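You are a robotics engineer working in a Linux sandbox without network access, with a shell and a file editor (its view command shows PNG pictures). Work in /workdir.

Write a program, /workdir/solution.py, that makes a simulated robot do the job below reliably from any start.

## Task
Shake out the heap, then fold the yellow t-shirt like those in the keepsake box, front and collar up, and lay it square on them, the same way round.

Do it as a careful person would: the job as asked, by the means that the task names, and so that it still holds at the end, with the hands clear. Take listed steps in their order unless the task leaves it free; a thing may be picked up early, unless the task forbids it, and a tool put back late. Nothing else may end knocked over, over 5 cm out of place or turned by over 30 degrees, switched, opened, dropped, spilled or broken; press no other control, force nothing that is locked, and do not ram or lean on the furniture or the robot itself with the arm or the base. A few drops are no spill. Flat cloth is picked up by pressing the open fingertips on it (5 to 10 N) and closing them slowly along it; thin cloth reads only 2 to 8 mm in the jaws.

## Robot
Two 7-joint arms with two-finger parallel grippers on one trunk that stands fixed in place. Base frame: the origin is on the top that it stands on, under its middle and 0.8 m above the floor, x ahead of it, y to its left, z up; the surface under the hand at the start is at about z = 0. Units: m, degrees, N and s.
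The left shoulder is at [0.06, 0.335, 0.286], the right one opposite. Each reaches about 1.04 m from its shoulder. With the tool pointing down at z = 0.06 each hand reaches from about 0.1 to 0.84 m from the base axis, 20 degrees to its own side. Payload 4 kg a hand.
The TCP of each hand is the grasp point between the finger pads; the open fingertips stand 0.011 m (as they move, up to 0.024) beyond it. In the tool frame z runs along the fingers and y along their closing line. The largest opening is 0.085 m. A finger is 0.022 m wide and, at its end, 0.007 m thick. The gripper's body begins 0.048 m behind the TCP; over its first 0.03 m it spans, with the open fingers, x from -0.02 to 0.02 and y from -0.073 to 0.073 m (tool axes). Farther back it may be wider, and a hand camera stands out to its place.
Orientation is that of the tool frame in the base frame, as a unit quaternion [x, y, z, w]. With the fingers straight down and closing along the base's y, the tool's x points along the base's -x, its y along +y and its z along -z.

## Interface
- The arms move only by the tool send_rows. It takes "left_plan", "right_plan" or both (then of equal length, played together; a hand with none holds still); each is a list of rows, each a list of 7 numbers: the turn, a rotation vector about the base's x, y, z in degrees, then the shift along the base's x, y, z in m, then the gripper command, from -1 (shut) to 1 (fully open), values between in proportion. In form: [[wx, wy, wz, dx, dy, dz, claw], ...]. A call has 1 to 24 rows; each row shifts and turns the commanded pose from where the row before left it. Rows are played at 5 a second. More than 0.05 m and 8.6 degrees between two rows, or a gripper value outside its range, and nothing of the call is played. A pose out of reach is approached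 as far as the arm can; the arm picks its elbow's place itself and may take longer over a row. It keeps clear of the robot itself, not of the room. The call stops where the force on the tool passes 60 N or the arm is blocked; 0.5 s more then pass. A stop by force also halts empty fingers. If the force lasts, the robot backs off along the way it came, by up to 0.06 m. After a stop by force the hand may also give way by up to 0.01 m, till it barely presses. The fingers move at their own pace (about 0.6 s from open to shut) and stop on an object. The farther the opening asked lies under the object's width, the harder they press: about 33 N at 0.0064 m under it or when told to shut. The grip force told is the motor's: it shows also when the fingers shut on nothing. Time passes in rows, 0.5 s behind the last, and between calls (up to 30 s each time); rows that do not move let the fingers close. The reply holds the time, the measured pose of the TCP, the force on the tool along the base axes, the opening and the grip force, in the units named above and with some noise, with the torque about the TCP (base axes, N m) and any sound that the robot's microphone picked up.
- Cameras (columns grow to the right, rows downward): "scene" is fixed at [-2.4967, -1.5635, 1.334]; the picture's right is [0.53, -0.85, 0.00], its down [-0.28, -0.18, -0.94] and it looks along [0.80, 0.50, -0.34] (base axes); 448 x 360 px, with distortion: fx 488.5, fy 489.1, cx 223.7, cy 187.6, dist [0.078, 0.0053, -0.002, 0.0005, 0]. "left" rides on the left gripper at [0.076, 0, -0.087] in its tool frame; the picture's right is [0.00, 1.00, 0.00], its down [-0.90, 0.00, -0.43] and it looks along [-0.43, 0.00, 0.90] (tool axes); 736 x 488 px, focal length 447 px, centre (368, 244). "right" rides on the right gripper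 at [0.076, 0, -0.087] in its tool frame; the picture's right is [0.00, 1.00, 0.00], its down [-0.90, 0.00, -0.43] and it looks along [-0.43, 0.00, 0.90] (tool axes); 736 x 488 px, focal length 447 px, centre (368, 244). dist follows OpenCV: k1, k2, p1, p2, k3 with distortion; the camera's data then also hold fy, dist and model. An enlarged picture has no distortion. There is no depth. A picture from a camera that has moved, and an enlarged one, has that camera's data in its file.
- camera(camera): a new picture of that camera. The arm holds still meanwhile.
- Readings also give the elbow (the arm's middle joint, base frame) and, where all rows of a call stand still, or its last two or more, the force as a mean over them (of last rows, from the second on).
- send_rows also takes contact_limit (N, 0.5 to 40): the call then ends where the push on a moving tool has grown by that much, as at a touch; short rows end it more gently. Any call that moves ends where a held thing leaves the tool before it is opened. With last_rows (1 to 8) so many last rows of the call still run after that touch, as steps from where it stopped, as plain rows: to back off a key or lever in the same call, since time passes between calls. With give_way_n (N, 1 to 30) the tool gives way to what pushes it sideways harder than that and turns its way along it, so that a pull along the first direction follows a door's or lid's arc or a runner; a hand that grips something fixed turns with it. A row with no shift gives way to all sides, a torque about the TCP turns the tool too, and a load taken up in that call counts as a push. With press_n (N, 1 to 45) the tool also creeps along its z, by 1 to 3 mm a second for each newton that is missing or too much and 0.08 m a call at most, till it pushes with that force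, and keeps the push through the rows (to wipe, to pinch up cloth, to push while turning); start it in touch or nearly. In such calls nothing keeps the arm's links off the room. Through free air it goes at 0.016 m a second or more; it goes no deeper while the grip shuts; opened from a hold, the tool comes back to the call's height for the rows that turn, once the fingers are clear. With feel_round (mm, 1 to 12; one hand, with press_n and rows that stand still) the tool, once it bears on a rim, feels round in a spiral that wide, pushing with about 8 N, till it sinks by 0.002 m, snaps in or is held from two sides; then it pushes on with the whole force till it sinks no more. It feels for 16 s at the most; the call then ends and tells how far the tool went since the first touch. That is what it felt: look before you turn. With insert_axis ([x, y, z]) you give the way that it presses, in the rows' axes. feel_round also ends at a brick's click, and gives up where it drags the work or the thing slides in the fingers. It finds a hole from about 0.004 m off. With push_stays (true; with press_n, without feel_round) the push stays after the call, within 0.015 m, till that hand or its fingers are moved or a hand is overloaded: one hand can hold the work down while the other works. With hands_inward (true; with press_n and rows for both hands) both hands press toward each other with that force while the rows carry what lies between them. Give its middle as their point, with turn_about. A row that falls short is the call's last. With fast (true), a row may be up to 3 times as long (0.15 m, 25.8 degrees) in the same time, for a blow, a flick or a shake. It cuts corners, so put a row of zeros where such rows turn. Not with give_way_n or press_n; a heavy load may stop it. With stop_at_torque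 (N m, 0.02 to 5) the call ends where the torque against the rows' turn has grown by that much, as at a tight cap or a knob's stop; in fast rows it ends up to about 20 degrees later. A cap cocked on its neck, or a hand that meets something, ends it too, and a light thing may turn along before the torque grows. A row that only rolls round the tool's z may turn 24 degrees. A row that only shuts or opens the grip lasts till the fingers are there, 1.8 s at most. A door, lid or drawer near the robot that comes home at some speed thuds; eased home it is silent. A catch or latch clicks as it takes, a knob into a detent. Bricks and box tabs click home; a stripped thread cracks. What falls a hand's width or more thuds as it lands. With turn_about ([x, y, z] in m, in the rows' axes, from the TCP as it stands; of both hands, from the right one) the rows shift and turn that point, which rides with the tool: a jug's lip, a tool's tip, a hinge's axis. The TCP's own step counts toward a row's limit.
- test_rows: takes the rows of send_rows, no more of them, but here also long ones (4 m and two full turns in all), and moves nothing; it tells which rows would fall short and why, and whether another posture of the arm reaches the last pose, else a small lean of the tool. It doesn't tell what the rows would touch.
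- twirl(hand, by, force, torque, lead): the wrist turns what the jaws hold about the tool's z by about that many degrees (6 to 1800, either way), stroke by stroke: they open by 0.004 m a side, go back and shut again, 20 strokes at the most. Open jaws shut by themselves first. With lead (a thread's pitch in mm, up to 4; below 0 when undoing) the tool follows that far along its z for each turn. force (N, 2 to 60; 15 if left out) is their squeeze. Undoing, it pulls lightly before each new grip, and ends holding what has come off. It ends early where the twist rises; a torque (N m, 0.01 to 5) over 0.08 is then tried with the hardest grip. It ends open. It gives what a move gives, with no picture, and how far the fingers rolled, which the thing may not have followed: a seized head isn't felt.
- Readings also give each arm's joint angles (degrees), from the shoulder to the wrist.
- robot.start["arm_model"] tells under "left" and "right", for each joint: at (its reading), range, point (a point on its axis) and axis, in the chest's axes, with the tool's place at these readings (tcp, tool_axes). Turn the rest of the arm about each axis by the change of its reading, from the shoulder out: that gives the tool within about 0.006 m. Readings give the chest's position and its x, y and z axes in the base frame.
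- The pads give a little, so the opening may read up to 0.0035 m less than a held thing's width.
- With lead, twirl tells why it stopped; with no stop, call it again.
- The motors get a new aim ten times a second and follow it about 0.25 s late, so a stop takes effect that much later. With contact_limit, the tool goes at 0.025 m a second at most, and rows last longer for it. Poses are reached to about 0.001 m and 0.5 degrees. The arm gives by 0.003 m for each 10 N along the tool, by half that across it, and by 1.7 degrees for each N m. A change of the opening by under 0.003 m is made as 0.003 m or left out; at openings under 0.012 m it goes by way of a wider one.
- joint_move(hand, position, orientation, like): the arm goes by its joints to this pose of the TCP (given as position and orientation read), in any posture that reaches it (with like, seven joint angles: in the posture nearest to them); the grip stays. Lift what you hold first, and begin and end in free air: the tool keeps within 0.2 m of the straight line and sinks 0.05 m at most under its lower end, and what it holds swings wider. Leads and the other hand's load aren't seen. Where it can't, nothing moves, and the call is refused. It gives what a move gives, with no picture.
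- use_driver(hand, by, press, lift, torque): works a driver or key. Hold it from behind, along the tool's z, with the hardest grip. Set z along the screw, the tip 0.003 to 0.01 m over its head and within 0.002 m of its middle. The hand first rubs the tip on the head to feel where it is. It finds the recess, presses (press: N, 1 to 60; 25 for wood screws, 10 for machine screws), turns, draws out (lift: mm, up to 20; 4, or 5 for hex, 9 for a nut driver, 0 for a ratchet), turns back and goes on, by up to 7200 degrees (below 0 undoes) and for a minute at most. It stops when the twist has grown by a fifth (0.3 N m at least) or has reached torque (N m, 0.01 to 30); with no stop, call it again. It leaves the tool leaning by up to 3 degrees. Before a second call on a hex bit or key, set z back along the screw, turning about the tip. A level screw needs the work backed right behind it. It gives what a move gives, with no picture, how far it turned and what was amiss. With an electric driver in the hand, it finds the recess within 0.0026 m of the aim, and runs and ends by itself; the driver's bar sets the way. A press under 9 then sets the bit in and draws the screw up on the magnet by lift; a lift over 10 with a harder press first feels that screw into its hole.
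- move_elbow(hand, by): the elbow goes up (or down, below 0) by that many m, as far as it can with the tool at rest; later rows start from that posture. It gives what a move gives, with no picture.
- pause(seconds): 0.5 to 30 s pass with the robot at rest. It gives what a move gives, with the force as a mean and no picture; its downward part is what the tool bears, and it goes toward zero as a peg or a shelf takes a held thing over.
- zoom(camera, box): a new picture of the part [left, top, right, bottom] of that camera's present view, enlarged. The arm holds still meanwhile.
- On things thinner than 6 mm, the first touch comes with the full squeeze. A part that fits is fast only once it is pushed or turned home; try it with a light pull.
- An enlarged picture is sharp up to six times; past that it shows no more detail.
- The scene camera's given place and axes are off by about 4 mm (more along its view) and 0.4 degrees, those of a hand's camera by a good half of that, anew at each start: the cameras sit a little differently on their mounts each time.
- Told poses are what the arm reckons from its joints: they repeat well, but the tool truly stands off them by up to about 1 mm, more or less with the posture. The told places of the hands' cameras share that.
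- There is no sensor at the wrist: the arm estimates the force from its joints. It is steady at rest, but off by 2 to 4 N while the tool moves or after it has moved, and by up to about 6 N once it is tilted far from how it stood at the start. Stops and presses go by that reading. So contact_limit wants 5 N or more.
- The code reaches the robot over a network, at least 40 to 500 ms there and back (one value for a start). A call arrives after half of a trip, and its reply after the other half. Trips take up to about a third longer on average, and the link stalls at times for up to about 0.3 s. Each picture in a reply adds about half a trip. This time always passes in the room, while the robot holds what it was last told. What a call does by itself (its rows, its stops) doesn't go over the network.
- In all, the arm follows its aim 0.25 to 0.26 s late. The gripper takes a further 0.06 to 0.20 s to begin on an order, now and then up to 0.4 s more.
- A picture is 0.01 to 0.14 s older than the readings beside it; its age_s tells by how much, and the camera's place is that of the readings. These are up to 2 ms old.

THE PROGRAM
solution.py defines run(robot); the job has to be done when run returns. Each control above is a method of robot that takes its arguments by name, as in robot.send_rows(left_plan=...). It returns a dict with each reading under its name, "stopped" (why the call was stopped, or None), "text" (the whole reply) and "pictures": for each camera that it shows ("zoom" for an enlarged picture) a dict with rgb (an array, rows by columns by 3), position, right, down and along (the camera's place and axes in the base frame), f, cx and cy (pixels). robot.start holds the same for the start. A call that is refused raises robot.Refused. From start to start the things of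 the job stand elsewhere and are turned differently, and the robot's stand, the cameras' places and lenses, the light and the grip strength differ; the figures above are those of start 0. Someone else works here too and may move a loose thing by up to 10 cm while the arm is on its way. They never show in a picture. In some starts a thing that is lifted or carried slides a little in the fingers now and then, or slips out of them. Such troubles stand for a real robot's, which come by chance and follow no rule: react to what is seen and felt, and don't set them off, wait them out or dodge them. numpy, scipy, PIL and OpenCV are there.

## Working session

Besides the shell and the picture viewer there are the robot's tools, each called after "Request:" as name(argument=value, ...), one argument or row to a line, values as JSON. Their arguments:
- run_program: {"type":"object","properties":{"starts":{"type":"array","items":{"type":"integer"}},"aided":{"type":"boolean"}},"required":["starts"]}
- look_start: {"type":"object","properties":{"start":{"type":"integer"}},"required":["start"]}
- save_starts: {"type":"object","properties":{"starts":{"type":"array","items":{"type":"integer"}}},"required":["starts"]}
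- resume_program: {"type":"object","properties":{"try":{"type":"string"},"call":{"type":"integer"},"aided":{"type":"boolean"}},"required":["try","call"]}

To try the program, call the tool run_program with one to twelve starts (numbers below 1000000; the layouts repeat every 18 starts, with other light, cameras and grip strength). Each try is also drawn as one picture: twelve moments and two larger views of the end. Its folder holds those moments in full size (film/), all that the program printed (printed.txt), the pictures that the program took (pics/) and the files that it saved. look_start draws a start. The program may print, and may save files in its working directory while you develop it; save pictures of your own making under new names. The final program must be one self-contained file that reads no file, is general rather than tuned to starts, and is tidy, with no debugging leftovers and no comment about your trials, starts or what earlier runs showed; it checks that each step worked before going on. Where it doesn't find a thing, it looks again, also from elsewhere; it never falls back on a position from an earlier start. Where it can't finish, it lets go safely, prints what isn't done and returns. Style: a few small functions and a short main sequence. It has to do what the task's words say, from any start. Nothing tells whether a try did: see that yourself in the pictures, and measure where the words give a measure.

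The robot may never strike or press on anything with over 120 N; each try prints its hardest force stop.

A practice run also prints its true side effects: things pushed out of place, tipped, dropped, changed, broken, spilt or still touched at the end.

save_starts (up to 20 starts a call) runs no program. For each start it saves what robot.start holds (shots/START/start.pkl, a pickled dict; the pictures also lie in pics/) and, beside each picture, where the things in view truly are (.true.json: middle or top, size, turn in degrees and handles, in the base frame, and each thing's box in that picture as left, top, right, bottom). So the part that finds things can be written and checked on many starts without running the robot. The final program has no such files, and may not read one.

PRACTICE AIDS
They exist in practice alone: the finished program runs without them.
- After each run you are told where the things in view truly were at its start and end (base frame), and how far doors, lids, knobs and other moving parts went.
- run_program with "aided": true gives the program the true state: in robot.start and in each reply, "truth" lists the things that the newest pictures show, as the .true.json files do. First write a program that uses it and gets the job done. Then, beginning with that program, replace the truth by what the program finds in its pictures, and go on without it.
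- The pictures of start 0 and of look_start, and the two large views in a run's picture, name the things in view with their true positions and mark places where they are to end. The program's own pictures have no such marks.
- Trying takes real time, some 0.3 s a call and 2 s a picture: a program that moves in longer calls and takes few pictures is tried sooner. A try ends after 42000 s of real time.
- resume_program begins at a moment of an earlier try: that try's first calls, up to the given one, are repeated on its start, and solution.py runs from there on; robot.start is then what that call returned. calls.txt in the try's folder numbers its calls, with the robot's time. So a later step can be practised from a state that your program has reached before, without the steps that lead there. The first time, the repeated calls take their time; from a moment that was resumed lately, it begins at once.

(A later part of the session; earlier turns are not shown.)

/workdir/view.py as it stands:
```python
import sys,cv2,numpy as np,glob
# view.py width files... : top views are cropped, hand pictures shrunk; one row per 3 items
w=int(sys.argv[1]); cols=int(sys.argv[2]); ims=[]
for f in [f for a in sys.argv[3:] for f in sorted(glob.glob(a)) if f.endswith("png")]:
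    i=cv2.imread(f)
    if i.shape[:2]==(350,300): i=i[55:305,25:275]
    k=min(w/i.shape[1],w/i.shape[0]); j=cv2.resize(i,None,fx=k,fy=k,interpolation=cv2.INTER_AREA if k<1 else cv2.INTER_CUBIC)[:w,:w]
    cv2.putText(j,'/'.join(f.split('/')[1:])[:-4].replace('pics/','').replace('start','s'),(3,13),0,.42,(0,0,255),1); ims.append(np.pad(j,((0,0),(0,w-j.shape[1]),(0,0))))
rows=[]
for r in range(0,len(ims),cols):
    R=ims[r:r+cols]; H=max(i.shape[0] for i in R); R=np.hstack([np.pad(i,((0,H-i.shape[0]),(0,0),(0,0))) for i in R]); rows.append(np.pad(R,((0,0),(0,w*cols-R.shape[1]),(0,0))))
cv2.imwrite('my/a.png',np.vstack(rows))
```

```bash
cd /workdir; d=$(ls -d runs/* | tail -1); cut -c1-320 $d/log.txt | grep -v survey | tail -16; ls $d $d/pics | grep png | tr '\n' ' '; python3 view.py 430 3 $d/top* $(ls $d/pics/*png | sed -n '11,16p')
```

```text
[ 341] folded t 171.8 +1:[0.357 0.052 0.04 ][-85  4 -45] F[-1.2 3.2 1.2] gap0.0039 q[-25, 66, -54, 136, -13, -15, 96] -1:[0.121 0.02 0.034][ 95 -11 -44] F[ 0.7 -1.6 2.4] gap0.0039 q[98, 66, 39, 79, 153, -93, -138]
[ 385] strip [0.082 0.06 ] [0.999 0.044] 0.08667940071171795 0.3682870717267457
[ 385] 1 0.003830359968960216 0.04043792794628902
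[ 385] -1 0.011020148727000023 -0.04770196318472006
[ 392] SHORT 0.082 {-1: array([  0.111,   0.013,   0.07 ,   2.5  , -18.114,   2.212])} t: 196.9
left_position: [0.1025, 0.1042, 0.0694]
left_orientation: [0.974, 0.023, -0.225, 0.03]
left_contact_force: [-0.1, 0.4, -1.1]
left_moment: [-0.02, -0.15, 0.02]
left_finger_gap: 0.0305
left_grip_force: 0.0
left_joint angles: [36.3, 30.3, -16.2, 138.3, -30.9, 29.3, -24.9]
left_elbow: [0.233, 0.2098, 0.6501]
right_position: [0.1539, -0.0325, 0.1229]
right_orientation: [0.987, 0.02, -0.157, -0
[ 392] short t 196.9 +1:[0.102 0.104 0.069][ 3 -26 -4] F[-0.1 0.4 -1.1] gap0.0305 q[36, 30, -16, 138, -31, 29, -25] -1:[ 0.154 -0.033 0.123][ 2 -18  2] F[ 0.2 -1.2 -0.3] gap0.03 q[108, 49, 84, 124, 124, -82, -173]
film.png top188_1.png 069_right.png 078_left.png 080_right.png 093_right.png 095_left.png 103_right.png 
```

View /workdir/my/a.png

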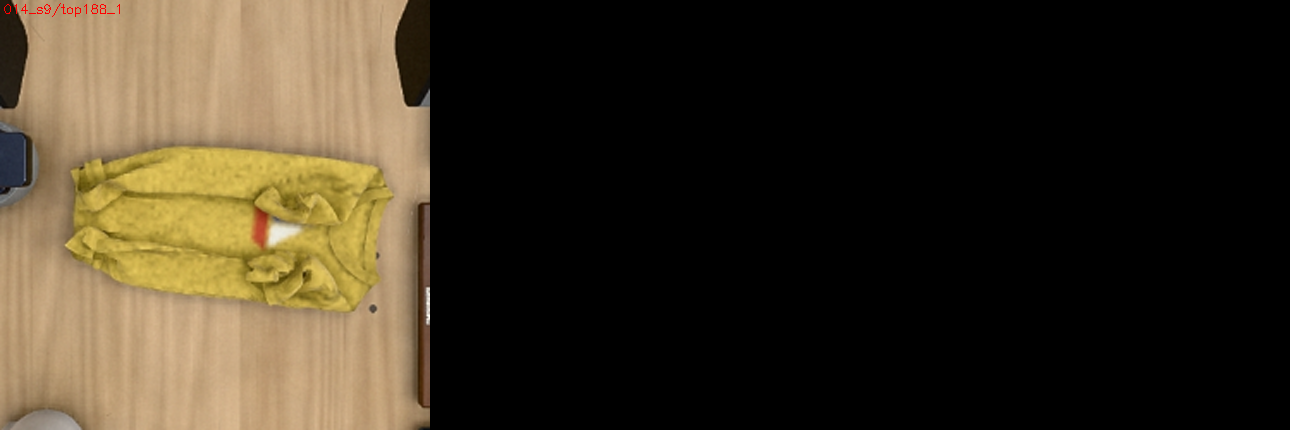

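```bash
cd /workdir; ls; cat lib.py
```

```text
e1.py
e10.py
e2.py
e3.py
e4.py
e5.py
e6.py
e7.py
e8.py
e9.py
kin.py
lib.py
mk.sh
mont.py
my
pics
runs
shots
solution.py
start0
view.py
import numpy as np, pickle, time, cv2
from scipy.spatial.transform import Rotation as Rot

_f = open('log.txt', 'w'); _t0 = time.time()
def print(*a):
    _f.write('[%4.0f] ' % (time.time() - _t0) + ' '.join(map(str, a)) + '\n'); _f.flush()
np.set_printoptions(precision=3, suppress=True, linewidth=200)

def pose(x, y, z, heading=0.0, lean=(0.0, 0.0)):
    return np.array([x, y, z, heading, *lean], float)

def attitude(p):
    return Rot.from_rotvec([p[5], -p[4], 0], degrees=True) * Rot.from_euler('xz', [180, p[3]], degrees=True)

def unit(deg): return np.array([np.cos(np.radians(deg)), np.sin(np.radians(deg))])
def bearing(v): return np.degrees(np.arctan2(v[1], v[0]))
def wrap(a, period=360): return (a + period / 2) % period - period / 2

def eye_pose(eye, heading, pitch=0.0):
    """camera at eye; pitch 0 looks straight down, pitch>0 looks toward heading"""
    p = pose(0, 0, 0, heading, unit(heading) * (25.5 + pitch))
    p[:3] = np.array(eye) - attitude(p).apply([0.076, 0, -0.087])
    return p

STRICT = True
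class Short(Exception): pass

class Bot:
    def __init__(s, robot, ahead):
        s.r = robot; s.st = dict(robot.start); s.ahead = ahead
        s.M = np.array([ahead, ahead, 1.0]); s.Q = Rot.from_euler('z', 0 if ahead > 0 else 180, degrees=True)
        s.name = {k: 'left' if k * ahead > 0 else 'right' for k in (1, -1)}
        s.base = {k: np.array([0.06 * ahead, 0.33 * k]) for k in (1, -1)}
        s.gap = {k: (s.get(k, 'finger_gap') if s.get(k, 'finger_gap') > 0.015 else 0.0) for k in (1, -1)}
    def get(s, k, what): return s.st[s.name[k] + '_' + what]
    def pos(s, k): return s.M * s.get(k, 'position')
    def rot(s, k): return s.Q * Rot.from_quat(s.get(k, 'orientation'))
    def pose(s, k):
        z = s.rot(k).apply([0, 0, 1]); n = np.hypot(z[0], z[1])
        lean = z[:2] / max(n, 1e-9) * np.degrees(np.arctan2(n, -z[2]))
        x = (Rot.from_rotvec([-lean[1], lean[0], 0], degrees=True) * s.rot(k)).apply([1, 0, 0])
        ref = 0
        q = s.get(k, 'joint angles')
        az = bearing((s.pos(k) - 0.31 * z)[:2] - s.base[k])
        ref = az - q[6] * (1 if s.name[k] == 'left' else -1)
        return pose(*s.pos(k), ref + wrap(bearing(x) - ref), lean)
    def up(s, r):
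        s.st.update(r)
        if r.get('stopped'): print('STOPPED', r['stopped'])
        return r
    def show(s, tag=''):
        print(tag, 't', s.st['t'], *[f"{k:+d}:{s.pose(k)[:3]}{s.pose(k)[3:].round().astype(int)} F{s.M*s.get(k,'contact_force')} gap{s.get(k,'finger_gap')} q{np.round(s.get(k,'joint angles')).astype(int).tolist()}".replace('  ',' ') for k in (1, -1)])
    def truth(s):
        T = s.st.get('truth', [])
        for t in T.get('things', []) if isinstance(T, dict) else T:
            if 'yellow' in t['name']:
                t = {k: (s.M * np.array(v) if k in ('centre', 'corners', 'own_corners', 'neck') else v) for k, v in t.items() if k not in ('name', 'box')}
                print('TRUTH', *[f'{k}={np.round(v,3).tolist() if not isinstance(v,str) else v}' for k, v in t.items() if k != 'corners']); return t
    def rows(s, plans, **kw):
        """plans: side -> rows [w3, d3, gap] in the table frame"""
        n = len(next(iter(plans.values())))
        for i in range(0, n, 24):
            args = {s.name[k] + '_plan': [[*map(float, s.M * x[:3]), *map(float, s.M * x[3:6]), float(np.clip(x[6] / .0425 - 1, -1, 1))] for x in map(np.array, p[i:i + 24])] for k, p in plans.items()}
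            r = s.up(s.r.send_rows(**args, **kw))
            if r.get('stopped'): break
        return r
    def path(s, ways, step=.045, turn=7.5, **kw):
        cur = {k: s.pose(k) for k in ways}; plans = {k: [] for k in ways}
        for i in range(len(next(iter(ways.values())))):
            n = 1
            for k in ways:
                d = ways[k][i] - cur[k]
                n = max(n, int(np.ceil(np.linalg.norm(d[:3]) / step)), int(np.ceil((abs(d[3]) + np.linalg.norm(d[4:])) / turn)))
            for k in ways:
                P = np.linspace(cur[k], ways[k][i], n + 1); cur[k] = ways[k][i]
                plans[k] += [[*(attitude(b) * attitude(a).inv()).as_rotvec(degrees=True), *(b - a)[:3], s.gap[k]] for a, b in zip(P, P[1:])]
        r = s.rows(plans, **kw)
        miss = max(np.linalg.norm(s.pos(k) - w[-1][:3]) for k, w in ways.items())
        if miss > .012 and not kw.get('contact_limit'):
            print('SHORT', round(miss, 3), {k: w[-1] for k, w in ways.items()}, r['text'][:400].split('\nt:')[0]); s.show('short')
            if STRICT: raise Short
        return r
    def go(s, goal, **kw):
        return s.path({k: [g] for k, g in goal.items()}, **kw)
    def grip(s, gaps, n=1, **kw):
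        plans = {k: [[0] * 6 + [v] for v in np.linspace(s.gap[k], g, n + 1)[1:]] for k, g in gaps.items()}
        s.gap.update(gaps)
        return s.rows(plans, **kw)
    def pinch(s, hands, force=7, n=3):
        s.rows({k: [[0] * 6 + [s.gap[k]]] * 3 for k in hands}, press_n=force); s.show('pressed')
        s.grip({k: 0 for k in hands}, n, press_n=force); s.show('pinched')
    def pic(s, cam, tag=None):
        cam = s.name.get(cam, cam)
        r = s.r.camera(camera=cam); s.st.update({k: v for k, v in r.items() if k == 'truth'}); p = dict(r['pictures'][cam])
        for k in ('position', 'right', 'down', 'along'): p[k] = s.M * p[k]
        return p
    def jm(s, k, q):
        m = s.r.start['arm_model'][s.name[k]]
        R = np.eye(3); t = np.zeros(3)
        for p, a, d in zip(m['point'], m['axis'], np.radians(np.array(q) - m['at'])):
            p = np.array(p); Rj = Rot.from_rotvec(np.array(a) / np.linalg.norm(a) * d).as_matrix(); t = t + R @ (p - Rj @ p); R = R @ Rj
        p = R @ m['tcp'] + t + [0, 0, .2857]; o = Rot.from_matrix(R @ np.array(m['tool_axes']).T).as_quat()
        try:
            s.up(s.r.joint_move(hand=s.name[k], position=p.tolist(), orientation=o.tolist(), like=list(map(float, q)))); return True
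        except s.r.Refused as e:
            print('REFUSED', k, q, e); return False
    def ready(s):
        if s.ahead < 0:
            for k in (1, -1):
                for q in ([0, 0, 0, 40, 0, 40, 0], [0, 0, -90, 30, 0, 40, 0], [0, 0, -160, 40, 0, 60, 0], [0, -15, -160, 90, 0, 75, 0]): s.jm(k, q)
        s.show('start')
        s.go({k: pose(.36, .22 * k, .3, -20 * k) for k in (1, -1)}); s.show('ready')

def layout(robot):
    if robot.start['t'] > 1: return 1 if robot.start['left_position'][0] + robot.start['right_position'][0] > 0 else -1
    return 1 if robot.start['left_position'][1] > 0.3 else -1

def yellow(rgb):
    hsv = cv2.cvtColor(cv2.GaussianBlur(rgb, (0, 0), 1).astype(np.float32) / 255, cv2.COLOR_RGB2HSV)
    m = (hsv[..., 0] > 38) & (hsv[..., 0] < 62) & (hsv[..., 1] > .42) & (hsv[..., 2] > .1)
    return cv2.morphologyEx(m.astype(np.uint8), cv2.MORPH_OPEN, np.ones((3, 3), np.uint8))

def project(pic, P):
    d = np.asarray(P) - pic['position']; w = d @ pic['along']
    return np.stack([pic['cx'] + pic['f'] * (d @ pic['right']) / w, pic['cy'] + pic['f'] * (d @ pic['down']) / w], -1)

def rays(pic, u, v):
    d = pic['along'] + np.multiply.outer((u - pic['cx']) / pic['f'], pic['right']) + np.multiply.outer((v - pic['cy']) / pic['f'], pic['down'])
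    return d / np.linalg.norm(d, axis=-1, keepdims=True)

def lowest_tip(pics, top):
    base = pics[1]['position'] - pics[0]['position']; base /= np.linalg.norm(base)
    fwd = top - pics[0]['position']; fwd[2] = 0; fwd -= base * (fwd @ base); dist = np.linalg.norm(fwd); fwd /= dist
    up = np.cross(base, fwd); up *= np.sign(up[2])
    A = np.zeros((3, 3)); r = np.zeros(3); lows = []
    for p in pics:
        n, lab, st, _ = cv2.connectedComponentsWithStats(yellow(p['rgb']))
        if n < 2: return None
        v, u = np.nonzero(lab == 1 + np.argmax(st[1:, 4])); d = rays(p, u, v)
        h = dist * (d @ up) / (d @ fwd); lows.append(h.min())
        m = d[h < h.min() + .015].mean(0); m /= np.linalg.norm(m)
        N = np.eye(3) - np.outer(m, m); A += N; r += N @ p['position']
    print('lows', np.array(lows))
    return np.linalg.solve(A, r)

def tips(gap): return .024 - .013 * (gap / .085) ** 2.2

def fit(b, k, p, rmin=.265, pitch=False):
    p = p.copy(); out = p[:2] - b.base[k]; out /= np.linalg.norm(out)
    if pitch: out = unit(p[3]) * np.sign(unit(p[3]) @ out)
    for _ in range(60):
        w = p[:3] - .31 * attitude(p).apply([0, 0, 1]) - [*b.base[k], .286]
        if np.linalg.norm(w) >= rmin: break
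        p[4:] -= out
    return p

def shake(b, hands, amp=.06, n=2):
    sh = [[0, 0, 0, 0, 0, amp, 0], [0] * 7, [0, 0, 0, 0, 0, -amp, 0], [0] * 7] * n
    b.rows({k: sh for k in hands}, fast=True)

def touch_z(p, gap):
    R = attitude(p)
    return max(R.apply([x, y, tips(gap)])[2] * -1 for x in (-.011, .011) for y in (-gap / 2 - .004, gap / 2 + .004))

def quick_pinch(b, goal, gap=.04, sink=.0005, n=5):
    for k in goal: b.gap[k] = gap
    b.path({k: [np.r_[p[:2], .065, p[3:]], np.r_[p[:2], touch_z(p, gap) + .012, p[3:]], np.r_[p[:2], touch_z(p, gap) - sink, p[3:]]] for k, p in goal.items()}); b.show('down')
    G = np.linspace(gap, 0, n + 1)
    b.rows({k: [[0, 0, 0, 0, 0, touch_z(p, g1) - touch_z(p, g0) + 1e-4, g1] for g0, g1 in zip(G, G[1:])] + [[0, 0, 0, 0, 0, 1e-4, 0]] for k, p in goal.items()})
    for k in goal: b.gap[k] = 0
    b.show('shut')

GX, GY, RES = (-.2, .6), (-.4, .8), .002
def topview(pic, z=.003):
    X, Y = np.meshgrid(np.arange(*GX, RES), np.arange(*GY, RES))
    uv = project(pic, np.dstack([X, Y, np.full_like(X, z)])).astype(np.float32)
    return cv2.remap(pic['rgb'], uv[..., 0], uv[..., 1], cv2.INTER_LINEAR)

def outline(pic, z=.003):
    cs, _ = cv2.findContours(yellow(pic['rgb']), cv2.RETR_EXTERNAL, cv2.CHAIN_APPROX_NONE)
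    c = max(cs, key=cv2.contourArea)[:, 0].astype(float); d = rays(pic, c[:, 0], c[:, 1])
    return (pic['position'] + d * ((z - pic['position'][2]) / d[:, 2])[:, None])[:, :2]

def survey(b, X=.26):
    b.gap = {1: .085, -1: .085}
    up = {k: np.r_[b.pos(k)[:2], max(b.pos(k)[2], .12), b.pose(k)[3:]] for k in (1, -1)}
    b.path({-1: [up[-1], eye_pose([X, .03, .62], 90)], 1: [up[1], pose(.36, .42, .25, 0)]})
    pic = b.pic(-1); b.n = getattr(b, 'n', 0) + 1; b.show('survey'); b.truth()
    cv2.imwrite('top%d_%d.png' % (int(b.st['t']), b.n), topview(pic)[50:400, 75:375, ::-1])
    return pic

def jaw_heading(b, k, at, closing, prefer=None):
    ref = bearing(at[:2] - b.base[k]) if prefer is None else prefer
    return ref + wrap(bearing(closing) + 90 - ref, 180)

def shut(b, hands, n=4):
    b.rows({k: [[0, 0, 0, 0, 0, .0006 * (-1) ** i, 0] for i in range(n)] for k in hands})
    for k in hands: b.gap[k] = 0

def release(b, hands, gap=.025, back=.07):
    plans = {}
    for k in hands:
        z = b.rot(k).apply([0, 0, 1]); b.gap[k] = gap
        plans[k] = [[0, 0, 0, *(-z * d), gap] for d in (.001, .001, .001, .01, .02, back - .033)]
    b.rows(plans)

def tip(p, reach=.02):
    q = p.copy(); q[:3] -= reach * attitude(p).apply([0, 0, 1]); return q

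def cloth(pic, z=.003):
    m = yellow(topview(pic, z)); n, lab, st, _ = cv2.connectedComponentsWithStats(m)
    v, u = np.nonzero(lab == 1 + np.argmax(st[1:, 4]))
    return np.c_[GX[0] + u * RES, GY[0] + v * RES]

def frame(P, lo=.03, hi=.17):
    """hem centre, along, across, half width, from the two side edges between lo and hi above the hem"""
    a = np.array([1.0, 0])
    for _ in range(3):
        c = np.array([-a[1], a[0]]); u, v = P @ a, P @ c; u0 = np.percentile(u, .5)
        U = np.arange(u0 + lo, u0 + hi, .01)
        E = np.array([[v[abs(u - x) < .004].min(), v[abs(u - x) < .004].max()] for x in U])
        mid = E.mean(1); i, j = np.triu_indices(len(U), 3)
        a, a0 = unit(bearing(a) + np.degrees(np.median((mid[j] - mid[i]) / (U[j] - U[i])))), a
    vm = np.median(mid); hem = np.median([u[abs(v - vm - d) < .004].min() for d in np.arange(-.04, .041, .01)])
    return a0 * hem + c * vm, a0, c, np.median(E[:, 1] - E[:, 0]) / 2

def pinch_tips(b, goal, gap=.03, sink=0.):
    g = {k: tip(p, .0235) for k, p in goal.items()}
    for k, p in g.items():
        b.gap[k] = gap
        b.path({k: [np.r_[p[:2] + (b.pos(k) - p[:3])[:2] * .3, .16, p[3:]], np.r_[p[:2], .07, p[3:]]]})
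    quick_pinch(b, g, gap, sink, 3)

def wait(b):
    b.go({k: fit(b, k, pose(.36, .25 * k, .24, 0)) for k in (1, -1)})

def low(b, k, p, rmin=.27):
    """lean a fingertip pose about its closing axis until the wrist is far enough from the shoulder"""
    p = p.copy()
    for _ in range(45):
        if np.linalg.norm(p[:3] - .33 * attitude(p).apply([0, 0, 1]) - [*b.base[k], .286]) >= rmin: break
        p[4:] -= unit(p[3])
    return p

def arc(b, ends, height, n=6):
    def at(p, q, h, t):
        w = (1 - np.cos(np.pi * t)) / 2
        return p + (q - p) * w + [0, 0, h * np.sin(np.pi * t) ** .8 if t < 1 else 0, 0, 0, 0]
    b.path({k: [tip(low(b, k, at(p, q, height[k], t))) for t in np.linspace(0, 1, n + 1)[1:]] for k, (p, q) in ends.items()}, step=.03)

def swing(b, ends, n=7, flat=.92):
    """carry fingertip poses p to q over a taut arc"""
    def at(p, q, t):
        d = np.linalg.norm(q[:2] - p[:2]); r = (d * d + q[2] ** 2) / (2 * d); phi = t * (np.pi - np.arcsin(q[2] / r))
        out = p + (q - p) * t
        out[:2] = p[:2] + (q - p)[:2] / d * r * (1 - np.cos(phi)); out[2] = r * np.sin(phi) * (flat if t < 1 else 1)
        return out
    b.path({k: [tip(low(b, k, at(p, q, t))) for t in np.linspace(0, 1, n + 1)[1:]] for k, (p, q) in ends.items()}, step=.03)
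```

```bash
cd /workdir; cat e10.py; cat e5.py; cat e6.py; cat view.py; ls runs
```

```text
def side_fold(b, s, P, F):
    o, a, c, hw = F; u, v = (P - o) @ a, (P - o) @ c * s
    zone = u > .17; vs = v[zone].max(); us = u[zone][v[zone] > vs - .008].mean(); vs -= .004
    vh = v[abs(u - .026) < .015].max()
    print('sleeve', us, vs, 'hem', vh)
    def at(k, u, v, z, lean, back=0): return pose(*(o + a * u + c * s * v), z, bearing(-c * k), c * s * lean - a * back)
    ends = {s: (low(b, s, at(s, .026, vh - .002, 0, 5)), at(s, .026, 2 * .086 - (vh - .012) + .012, .02, 42, 15)),
            -s: (at(-s, us, vs - .005, 0, -15), at(-s, us + .005, 2 * .096 - (vs - .016) + .02, .025, 45))}
    wait(b)
    pinch_tips(b, {k: e[0] for k, e in ends.items()}); b.pic(s)
    swing(b, ends); b.show('folded'); b.pic(-s)
    release(b, [1, -1], .02, .07)
    b.go({k: np.r_[b.pos(k)[:2] + [.02, .03 * k], .15, b.pose(k)[3] * .7, b.pose(k)[4:] * .4] for k in ends})
    b.go({-s: pose(.38, -.15 * s, .2, 0)}); wait(b)

def run(robot):
    b = Bot(robot, layout(robot)); b.show('resume')
    P = cloth(b.pic(-1)); F = frame(P); print('frame', F)
    side_fold(b, 1, P, F)
    side_fold(b, -1, P, F)
    P = cloth(survey(b)); o, a, c, hw = frame(P, .05, .2); u, v = (P - o) @ a, (P - o) @ c; L = np.percentile(u, 99.9); print('strip', o, a, hw, L)
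    def at(k, u, v, z, lean): return pose(*(o + a * u + c * v), z, bearing(a), a * lean - c * k * 3)
    uf = L - .195; ends = {}
    for k in (1, -1):
        vk = k * ((v * k)[(u > .01) & (u < .03)].max() - .02); uk = max(u[abs(v - vk - d) < .003].min() for d in (-.015, .012))
        ends[k] = (low(b, k, at(k, uk + .008, vk, 0, -18)), at(k, 2 * uf - .02, vk, .025, -10)); print(k, uk, vk)
    wait(b)
    pinch_tips(b, {k: e[0] for k, e in ends.items()}); b.pic(1)
    swing(b, ends, 10); b.show('hem folded'); b.pic(1)
    release(b, [1, -1], .02, .08)
    wait(b); survey(b)
    P = cloth(b.pic(-1), .012); o, a, c, hw = frame(P, .02, .12); print('packet', o, a, hw, np.percentile((P - o) @ a, 99.9))
    b.go({-1: pose(.38, -.25, .24, 30)})
    pinch_tips(b, {1: pose(*(o + a * .014), 0, bearing(-c))}, .05); b.pic(1)
    b.path({1: [tip(pose(*(o + a * u), z, bearing(-c))) for u, z in ((.02, .06), (.08, .15), (.08, .26))]}, step=.03)
    b.gap[-1] = .085
    for h in (-90, -30, 30):
        b.go({1: tip(pose(.32, .16, .26, h)), -1: pose(.30, -.08, .17, 90, (0, 75))}); b.pic(-1)
    b.go({1: tip(pose(.32, .16, .26, 0)), -1: pose(.2, -.45, .3, -20)})
    b.path({1: [tip(pose(.32, y, z, 0, (0, l))) for y, z, l in ((.14, .21, 0), (.07, .15, 15), (0, .08, 30), (-.06, .025, 45))]}, step=.025); b.pic(1)
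    release(b, [1], .025, .07)
    b.go({1: pose(.34, .05, .2, 0)}); wait(b); survey(b)
X0, Y0 = .30, .03

def holder(b, k, z): return fit(b, k, pose(X0, Y0, z, -75 * k, unit(-75 * k) * 60))
def watch(b, k, z, dx): return pose(X0 + dx, Y0 + .22 * k, z, -90 * k, (0, -90 * k))

def regrasp(b, k):
    b.gap[k] = .085
    pics = []
    for dx in (.15, .02):
        b.go({k: watch(b, k, .25, dx)}); pics.append(b.pic(k))
    b.truth()
    tip = lowest_tip(pics, b.pos(-k)); print('tip', tip, 'length', np.linalg.norm(tip - b.pos(-k)))
    hp = b.pose(-k) + [0, 0, .22 - tip[2], 0, 0, 0]
    g = fit(b, k, pose(tip[0], tip[1] + .004 * k, .22 + .008, -90 * k, (0, -90 * k)))
    back = g.copy(); back[:3] -= .12 * attitude(g).apply([0, 0, 1])
    b.path({k: [back, g], -k: [hp, hp]}); b.show('at tip')
    shut(b, [k], 5); b.show('gripped')
    return np.linalg.norm(b.pos(1) - b.pos(-1))

def level(b, L, z=.42, x=X0, lean=50, head=None):
    return {k: fit(b, k, pose(x, Y0 + k * L / 2, z, head[k] if head else -60 * k, unit(-90 * k) * lean)) for k in (1, -1)}

def lay(b, lv, drop, xend, endlean=0):
    way = [(xend - drop + .02, drop + .03, 0), (xend - drop * .55, drop * .6, 0), (xend - .03, .06, endlean), (xend, .035, endlean)]
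    b.path({k: [fit(b, k, np.r_[x, p[1], z, p[3], p[4] * 0 - l, p[5]]) for x, z, l in way] for k, p in lv.items()}, step=.035); b.show('laid')
    release(b, [1, -1])

def run(robot):
    b = Bot(robot, layout(robot)); b.ready(); t = b.truth()
    variant = int(round(robot.start['left_position'][2] * 1e4)) % 2
    XE = .385 if b.ahead < 0 else .43
    c = t['centre'][:2] + [.055, 0]
    p = fit(b, 1, pose(*c, .03, bearing(c - b.base[1])))
    b.go({-1: watch(b, -1, .25, .15), 1: p + [.03, 0, .12, 0, 0, 0]})
    quick_pinch(b, {1: p}, .05, -.006, 3)
    b.path({1: [p + [.04, 0, .15, 0, 0, 0], holder(b, 1, .56)]}); b.show('lifted')
    shake(b, [1], .09)
    L = regrasp(b, -1)
    b.go(level(b, L * .6)); b.gap[1] = .085
    b.path({1: [b.pose(1) + [0, .002, 0, 0, 0, 0], b.pose(1) + [0, .004, 0, 0, 0, 0], b.pose(1) + [0, .006, 0, 0, 0, 0], watch(b, 1, .25, .15)], -1: [b.pose(-1)] * 3 + [holder(b, -1, .64)]}); b.show('swapped')
    L = regrasp(b, 1)
    lv = level(b, L - .012, .36, .26); b.go(lv); b.show('level')
    lay(b, lv, .2, XE - .04)
    P = outline(survey(b)); ctr = P.mean(0)
    D = np.linalg.norm(P[:, None] - P[None], axis=2); i, j = np.unravel_index(D.argmax(), D.shape)
    m = np.argmax(D[i] + D[j]); far, near = (i, j) if D[m, i] > D[m, j] else (j, i)
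    pair = sorted([P[m], P[far]], key=lambda q: -q[1]); print('pair', pair, 'variant', variant)
    goal = {}
    for k, q in zip((1, -1), pair):
        loc = P[np.linalg.norm(P - q, axis=1) < .04].mean(0); u = (loc - q) / np.linalg.norm(loc - q)
        at = q + u * .014
        goal[k] = fit(b, k, pose(*at, .03, jaw_heading(b, k, at, [-u[1], u[0]], -70 * k)))
    b.go({k: g + [0, 0, .12, 0, 0, 0] for k, g in goal.items()})
    quick_pinch(b, goal, .04, .0005, 3)
    L = np.linalg.norm(b.pos(1) - b.pos(-1))
    lv = level(b, L, .42, .28, 35, {1: -90, -1: 90})
    b.path({k: [goal[k] + [0, 0, .1, 0, 0, 0], lv[k]] for k in lv}); shake(b, lv, .08); b.show('sleeves'); b.pic(1); b.pic(-1); b.truth()
    lay(b, lv, .25, XE - .04, 20)
    survey(b); t = b.truth()
    h = sorted(t['own_corners'][:2, :2], key=lambda q: -q[1]); along = t['neck'][:2] - np.mean(h, 0); along /= np.linalg.norm(along)
    across = (h[0] - h[1]) / np.linalg.norm(h[0] - h[1])
    goal = {}
    for k, q in zip((1, -1), h):
        at = q + along * (.006 if variant else .014) - across * k * .012
        goal[k] = fit(b, k, pose(*at, .03, jaw_heading(b, k, at, along, -90 * k), (0, -15 * k)))
    b.go({k: g + [0.02, 0, .12, 0, 0, 0] for k, g in goal.items()})
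    quick_pinch(b, goal, .04, .0005, 3); b.pic(1)
    L = np.linalg.norm(b.pos(1) - b.pos(-1))
    lv = level(b, L + .005, .42, .27, 25, {1: -90, -1: 90})
    b.path({k: [goal[k] + [0.03, 0, .1, 0, 0, 0], lv[k]] for k in lv}); shake(b, lv, .08); b.show('hem'); b.pic(1); b.pic(-1); b.truth()
    lay(b, lv, .27, XE, 20)
    survey(b)
def run(robot):
    b = Bot(robot, layout(robot)); b.show('resume'); t = b.truth()
    if t is None: b.pic(-1); t = b.truth()
    mode = 'keep' if b.ahead > 0 else ('swing' if b.st['t'] < 135 else 'plain')
    h = sorted(t['own_corners'][:2, :2], key=lambda q: -q[1])
    across = (h[0] - h[1]) / np.linalg.norm(h[0] - h[1]); along = np.array([across[1], -across[0]])
    goal = {}
    for k, q in zip((1, -1), h):
        at = q + along * .004 - across * k * .022
        goal[k] = fit(b, k, pose(*at, .03, bearing(along), -along * 10), pitch=True)
    b.go({k: g + [0.03, 0, .12, 0, 0, 0] for k, g in goal.items()})
    quick_pinch(b, goal, .03, 0, 3); b.pic(1)
    L = np.linalg.norm(b.pos(1) - b.pos(-1)) + .012; Y0 = .04
    def both(x, z, lean): return {k: fit(b, k, pose(x, Y0 + k * L / 2, z, 0, (lean, 0)), pitch=True) for k in (1, -1)}
    def way(pts, **kw): b.path({k: [both(*p)[k] for p in pts] for k in (1, -1)}, **kw)
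    way([(.22, .15, -10), (.30, .40, -10)]); shake(b, [1, -1], .05); b.show('hem'); b.pic(1); b.truth()
    if mode == 'keep':
        way([(.47, .38, 0)]); way([(.44, .34, 0), (.30, .22, 0), (.16, .07, -10), (.13, .028, -15)], step=.03)
    elif mode == 'swing':
        way([(.30, .39, -20)])
        way([(.22, .39, -20), (.13, .38, -20), (.16, .34, -20), (.22, .27, -25), (.28, .2, -30), (.34, .13, -35), (.385, .06, -45), (.40, .03, -55)], step=.14, turn=24, fast=True)
    else:
        way([(.13, .38, -20)]); way([(.16, .34, -20), (.28, .22, -30), (.385, .07, -55), (.405, .03, -60)], step=.03)
    b.show('laid'); b.pic(1)
    release(b, [1, -1], .03)
    survey(b)
import sys,cv2,numpy as np,glob
# view.py width files... : top views are cropped, hand pictures shrunk; one row per 3 items
w=int(sys.argv[1]); cols=int(sys.argv[2]); ims=[]
for f in [f for a in sys.argv[3:] for f in sorted(glob.glob(a)) if f.endswith("png")]:
    i=cv2.imread(f)
    if i.shape[:2]==(350,300): i=i[55:305,25:275]
    k=min(w/i.shape[1],w/i.shape[0]); j=cv2.resize(i,None,fx=k,fy=k,interpolation=cv2.INTER_AREA if k<1 else cv2.INTER_CUBIC)[:w,:w]
    cv2.putText(j,'/'.join(f.split('/')[1:])[:-4].replace('pics/','').replace('start','s'),(3,13),0,.42,(0,0,255),1); ims.append(np.pad(j,((0,0),(0,w-j.shape[1]),(0,0))))
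rows=[]
for r in range(0,len(ims),cols):
    R=ims[r:r+cols]; H=max(i.shape[0] for i in R); R=np.hstack([np.pad(i,((0,H-i.shape[0]),(0,0),(0,0))) for i in R]); rows.append(np.pad(R,((0,0),(0,w*cols-R.shape[1]),(0,0))))
cv2.imwrite('my/a.png',np.vstack(rows))
002_start1
003_start8
004_start8
005_start13
005_start14
005_start15
006_start13
006_start8
006_start9
007_start1
007_start15
007_start3
007_start5
007_start8
007_start9
008_start15
008_start2
008_start8
008_start9
009_start9
010_start15
011_start9
012_start9
013_start9
014_start9
```

```bash
cd /workdir; ls runs/014_start9 runs/014_start9/pics | head -80; cat runs/014_start9/log.txt | cut -c1-330 | tail -30; cat runs/014_start9/calls.txt | cut -c1-120 | tail -45; cat kin.py
```

```text
runs/014_start9:
calls.txt
film
film.png
log.txt
pics
printed.txt
solution.py
top188_1.png

runs/014_start9/pics:
069_right.json
069_right.png
078_left.json
078_left.png
080_right.json
080_right.png
093_right.json
093_right.png
095_left.json
095_left.png
103_right.json
103_right.png
[   2] resume t 113.2 +1:[0.361 0.419 0.249][0 0 0] F[-0.1 1.7 0.8] gap0.0851 q[30, 6, 51, 114, -5, 63, 23] -1:[ 0.261 -0.002 0.508][90 0 25] F[-0.6 0.  2.4] gap0.0851 q[-37, 16, -106, 76, 6, 85, 24]
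[   3] frame (array([0.09 , 0.049]), array([0.996, 0.087]), array([-0.087,  0.996]), np.float64(0.145755796023912))
[   3] sleeve 0.23704930573972144 0.17560454398360031 hem 0.14403227551208717
[  19] down t 127.7 +1:[0.104 0.183 0.027][-85 -2 23] F[-0.1 1.5 8.7] gap0.0305 q[84, 36, 7, 140, -2, 27, 10] -1:[0.31 0.246 0.026][ 95  1 -15] F[-1. -1.4 2.9] gap0.0297 q[58, 79, -54, 34, 56, 95, 10]
[  98] shut t 134.5 +1:[0.104 0.183 0.027][-85 -2 23] F[0.3 3. 0.4] gap0.0028 q[83, 36, 7, 140, -2, 27, 11] -1:[0.31 0.246 0.027][ 95  1 -15] F[-1.2 -0.5 2.2] gap0.0031 q[58, 79, -54, 34, 56, 96, 10]
[ 137] folded t 138.6 +1:[0.117 0.091 0.035][-85 -19 41] F[-1.2 4.3 0.7] gap0.0028 q[73, 53, 2, 104, -6, 69, 19] -1:[0.327 0.109 0.04 ][95 -4 45] F[-1.2 1.5 4.3] gap0.0031 q[-4, 75, -66, 122, 127, 23, -49]
[ 172] sleeve 0.2618874273726493 0.19343351579867865 hem 0.15188584511798509
[ 185] down t 160.2 +1:[ 0.368 -0.122 0.026][-85 -2 15] F[0.3 1.1 0.4] gap0.0297 q[64, 59, 11, 66, -3, 69, 29] -1:[ 0.129 -0.095 0.025][95 1 -5] F[ 0.4 -0.3 10.2] gap0.0308 q[115, 42, 55, 141, 115, -34, -90]
[ 281] shut t 167.4 +1:[ 0.368 -0.122 0.027][-85 -1 15] F[1.2 1.1 1.1] gap0.0039 q[65, 59, 12, 66, -4, 69, 30] -1:[ 0.13 -0.095 0.027][95 1 -5] F[ 0.1 -0.4 7.9] gap0.0039 q[114, 42, 55, 141, 116, -35, -91]
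[ 341] folded t 171.8 +1:[0.357 0.052 0.04 ][-85  4 -45] F[-1.2 3.2 1.2] gap0.0039 q[-25, 66, -54, 136, -13, -15, 96] -1:[0.121 0.02 0.034][ 95 -11 -44] F[ 0.7 -1.6 2.4] gap0.0039 q[98, 66, 39, 79, 153, -93, -138]
[ 384] survey t 188.2 +1:[0.36 0.42 0.25][0 0 0] F[0.3 2.3 1. ] gap0.0848 q[-4, 4, 15, 114, -2, 62, 19] -1:[ 0.261 -0.001 0.509][90 0 25] F[ 0. -0.9 2.5] gap0.0851 q[138, 16, 122, 79, 142, -99, -116]
[ 385] strip [0.082 0.06 ] [0.999 0.044] 0.08667940071171795 0.3682870717267457
[ 385] 1 0.003830359968960216 0.04043792794628902
[ 385] -1 0.011020148727000023 -0.04770196318472006
[ 392] SHORT 0.082 {-1: array([  0.111,   0.013,   0.07 ,   2.5  , -18.114,   2.212])} t: 196.9
left_position: [0.1025, 0.1042, 0.0694]
left_orientation: [0.974, 0.023, -0.225, 0.03]
left_contact_force: [-0.1, 0.4, -1.1]
left_moment: [-0.02, -0.15, 0.02]
left_finger_gap: 0.0305
left_grip_force: 0.0
left_joint angles: [36.3, 30.3, -16.2, 138.3, -30.9, 29.3, -24.9]
left_elbow: [0.233, 0.2098, 0.6501]
right_position: [0.1539, -0.0325, 0.1229]
right_orientation: [0.987, 0.02, -0.157, -0
[ 392] short t 196.9 +1:[0.102 0.104 0.069][ 3 -26 -4] F[-0.1 0.4 -1.1] gap0.0305 q[36, 30, -16, 138, -31, 29, -25] -1:[ 0.154 -0.033 0.123][ 2 -18  2] F[ 0.2 -1.2 -0.3] gap0.03 q[108, 49, 84, 124, 124, -82, -173]
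34 80.8 s send_rows
35 82.7 s send_rows
36 87.2 s send_rows
37 91.2 s send_rows
38 92.8 s send_rows
39 95.4 s send_rows
40 95.6 s camera
41 98.2 s send_rows
42 100.4 s send_rows
43 100.6 s camera
44 102.3 s send_rows
45 106.5 s send_rows
46 106.7 s camera
47 109.0 s send_rows
48 113.2 s send_rows
49 113.3 s camera
50 117.5 s send_rows
51 121.9 s send_rows
52 126.4 s send_rows
53 127.7 s send_rows
54 134.5 s send_rows
55 134.7 s camera
56 138.6 s send_rows
57 138.7 s camera
58 141.0 s send_rows
59 143.6 s send_rows
60 146.7 s send_rows
61 149.6 s send_rows
62 150.4 s send_rows
63 154.6 s send_rows
64 158.9 s send_rows
65 160.2 s send_rows
66 167.4 s send_rows
67 167.6 s camera
68 171.8 s send_rows
69 172.0 s camera
70 173.9 s send_rows
71 176.9 s send_rows
72 179.7 s send_rows
73 183.5 s send_rows
74 188.2 s send_rows
75 188.3 s camera
76 192.3 s send_rows
77 194.6 s send_rows
78 196.9 s send_rows
import numpy as np, pickle
from scipy.spatial.transform import Rotation as Rot
from scipy.optimize import least_squares
S=pickle.load(open('/workdir/shots/0/start.pkl','rb'))
def fk(model,q,chest=np.array([0,0,0.2857])):
    R=np.eye(3); t=np.zeros(3); pts=[]
    for p,a,d in zip(model['point'],model['axis'],np.radians(np.array(q)-model['at'])):
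        p=np.array(p); a=np.array(a)/np.linalg.norm(a); pts.append(R@p+t)
        Rj=Rot.from_rotvec(a*d).as_matrix(); t=t+R@(p-Rj@p); R=R@Rj
    return R@np.array(model['tcp'])+t+chest, R@np.array(model['tool_axes']).T, np.array(pts)+chest
if __name__=='__main__':
    np.set_printoptions(precision=4,suppress=True)
    for h in ('left','right'):
        m=S['arm_model'][h]; p,R,P=fk(m,[0]*7); print(h,p,R,P,sep='\n')
        for q in ([30,30,0,90,0,60,0],[0,30,20,90,0,60,0],[0,30,0,90,20,60,0],[0,30,0,90,0,60,30],[0,-30,175,90,0,60,0]):
            p,R,P=fk(m,q); print(q,p,R[:,0],R[:,2],P[3])
```

View /workdir/start0/pics/000_scene.png

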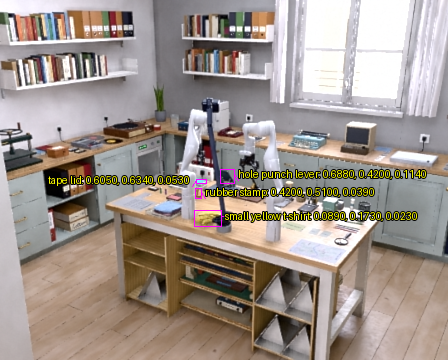

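View /workdir/start0/pics/000_left.png

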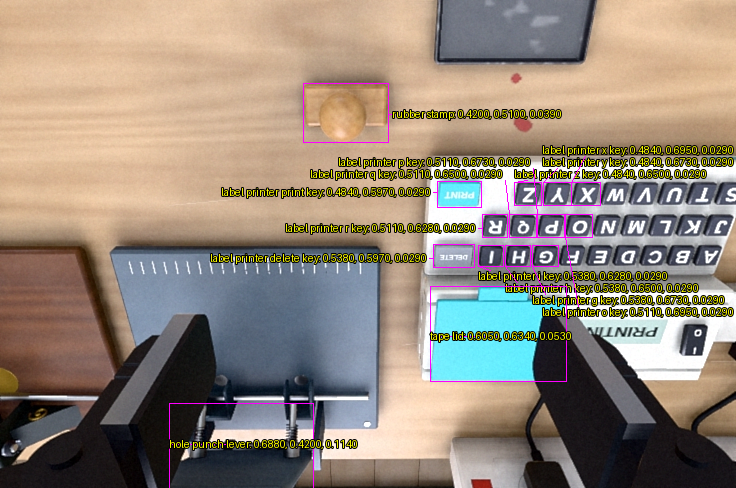

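```bash
cd /workdir; ls runs/009_start9 runs/013_start9 runs/012_start9 my; python3 view.py 420 3 'runs/009_start9/top*.png' 'runs/012_start9/top*.png' 'runs/013_start9/top*.png' 'runs/014_start9/top*.png'
```

```text
my:
a.png
load.txt
scenes0.png
scenes1.png

runs/009_start9:
calls.txt
film
film.png
log.txt
pics
printed.txt
solution.py
top113_1.png

runs/012_start9:
calls.txt
film
film.png
log.txt
pics
printed.txt
solution.py
top172_1.png
top197_2.png

runs/013_start9:
calls.txt
film
film.png
log.txt
pics
printed.txt
solution.py
top184_1.png
top210_2.png
```

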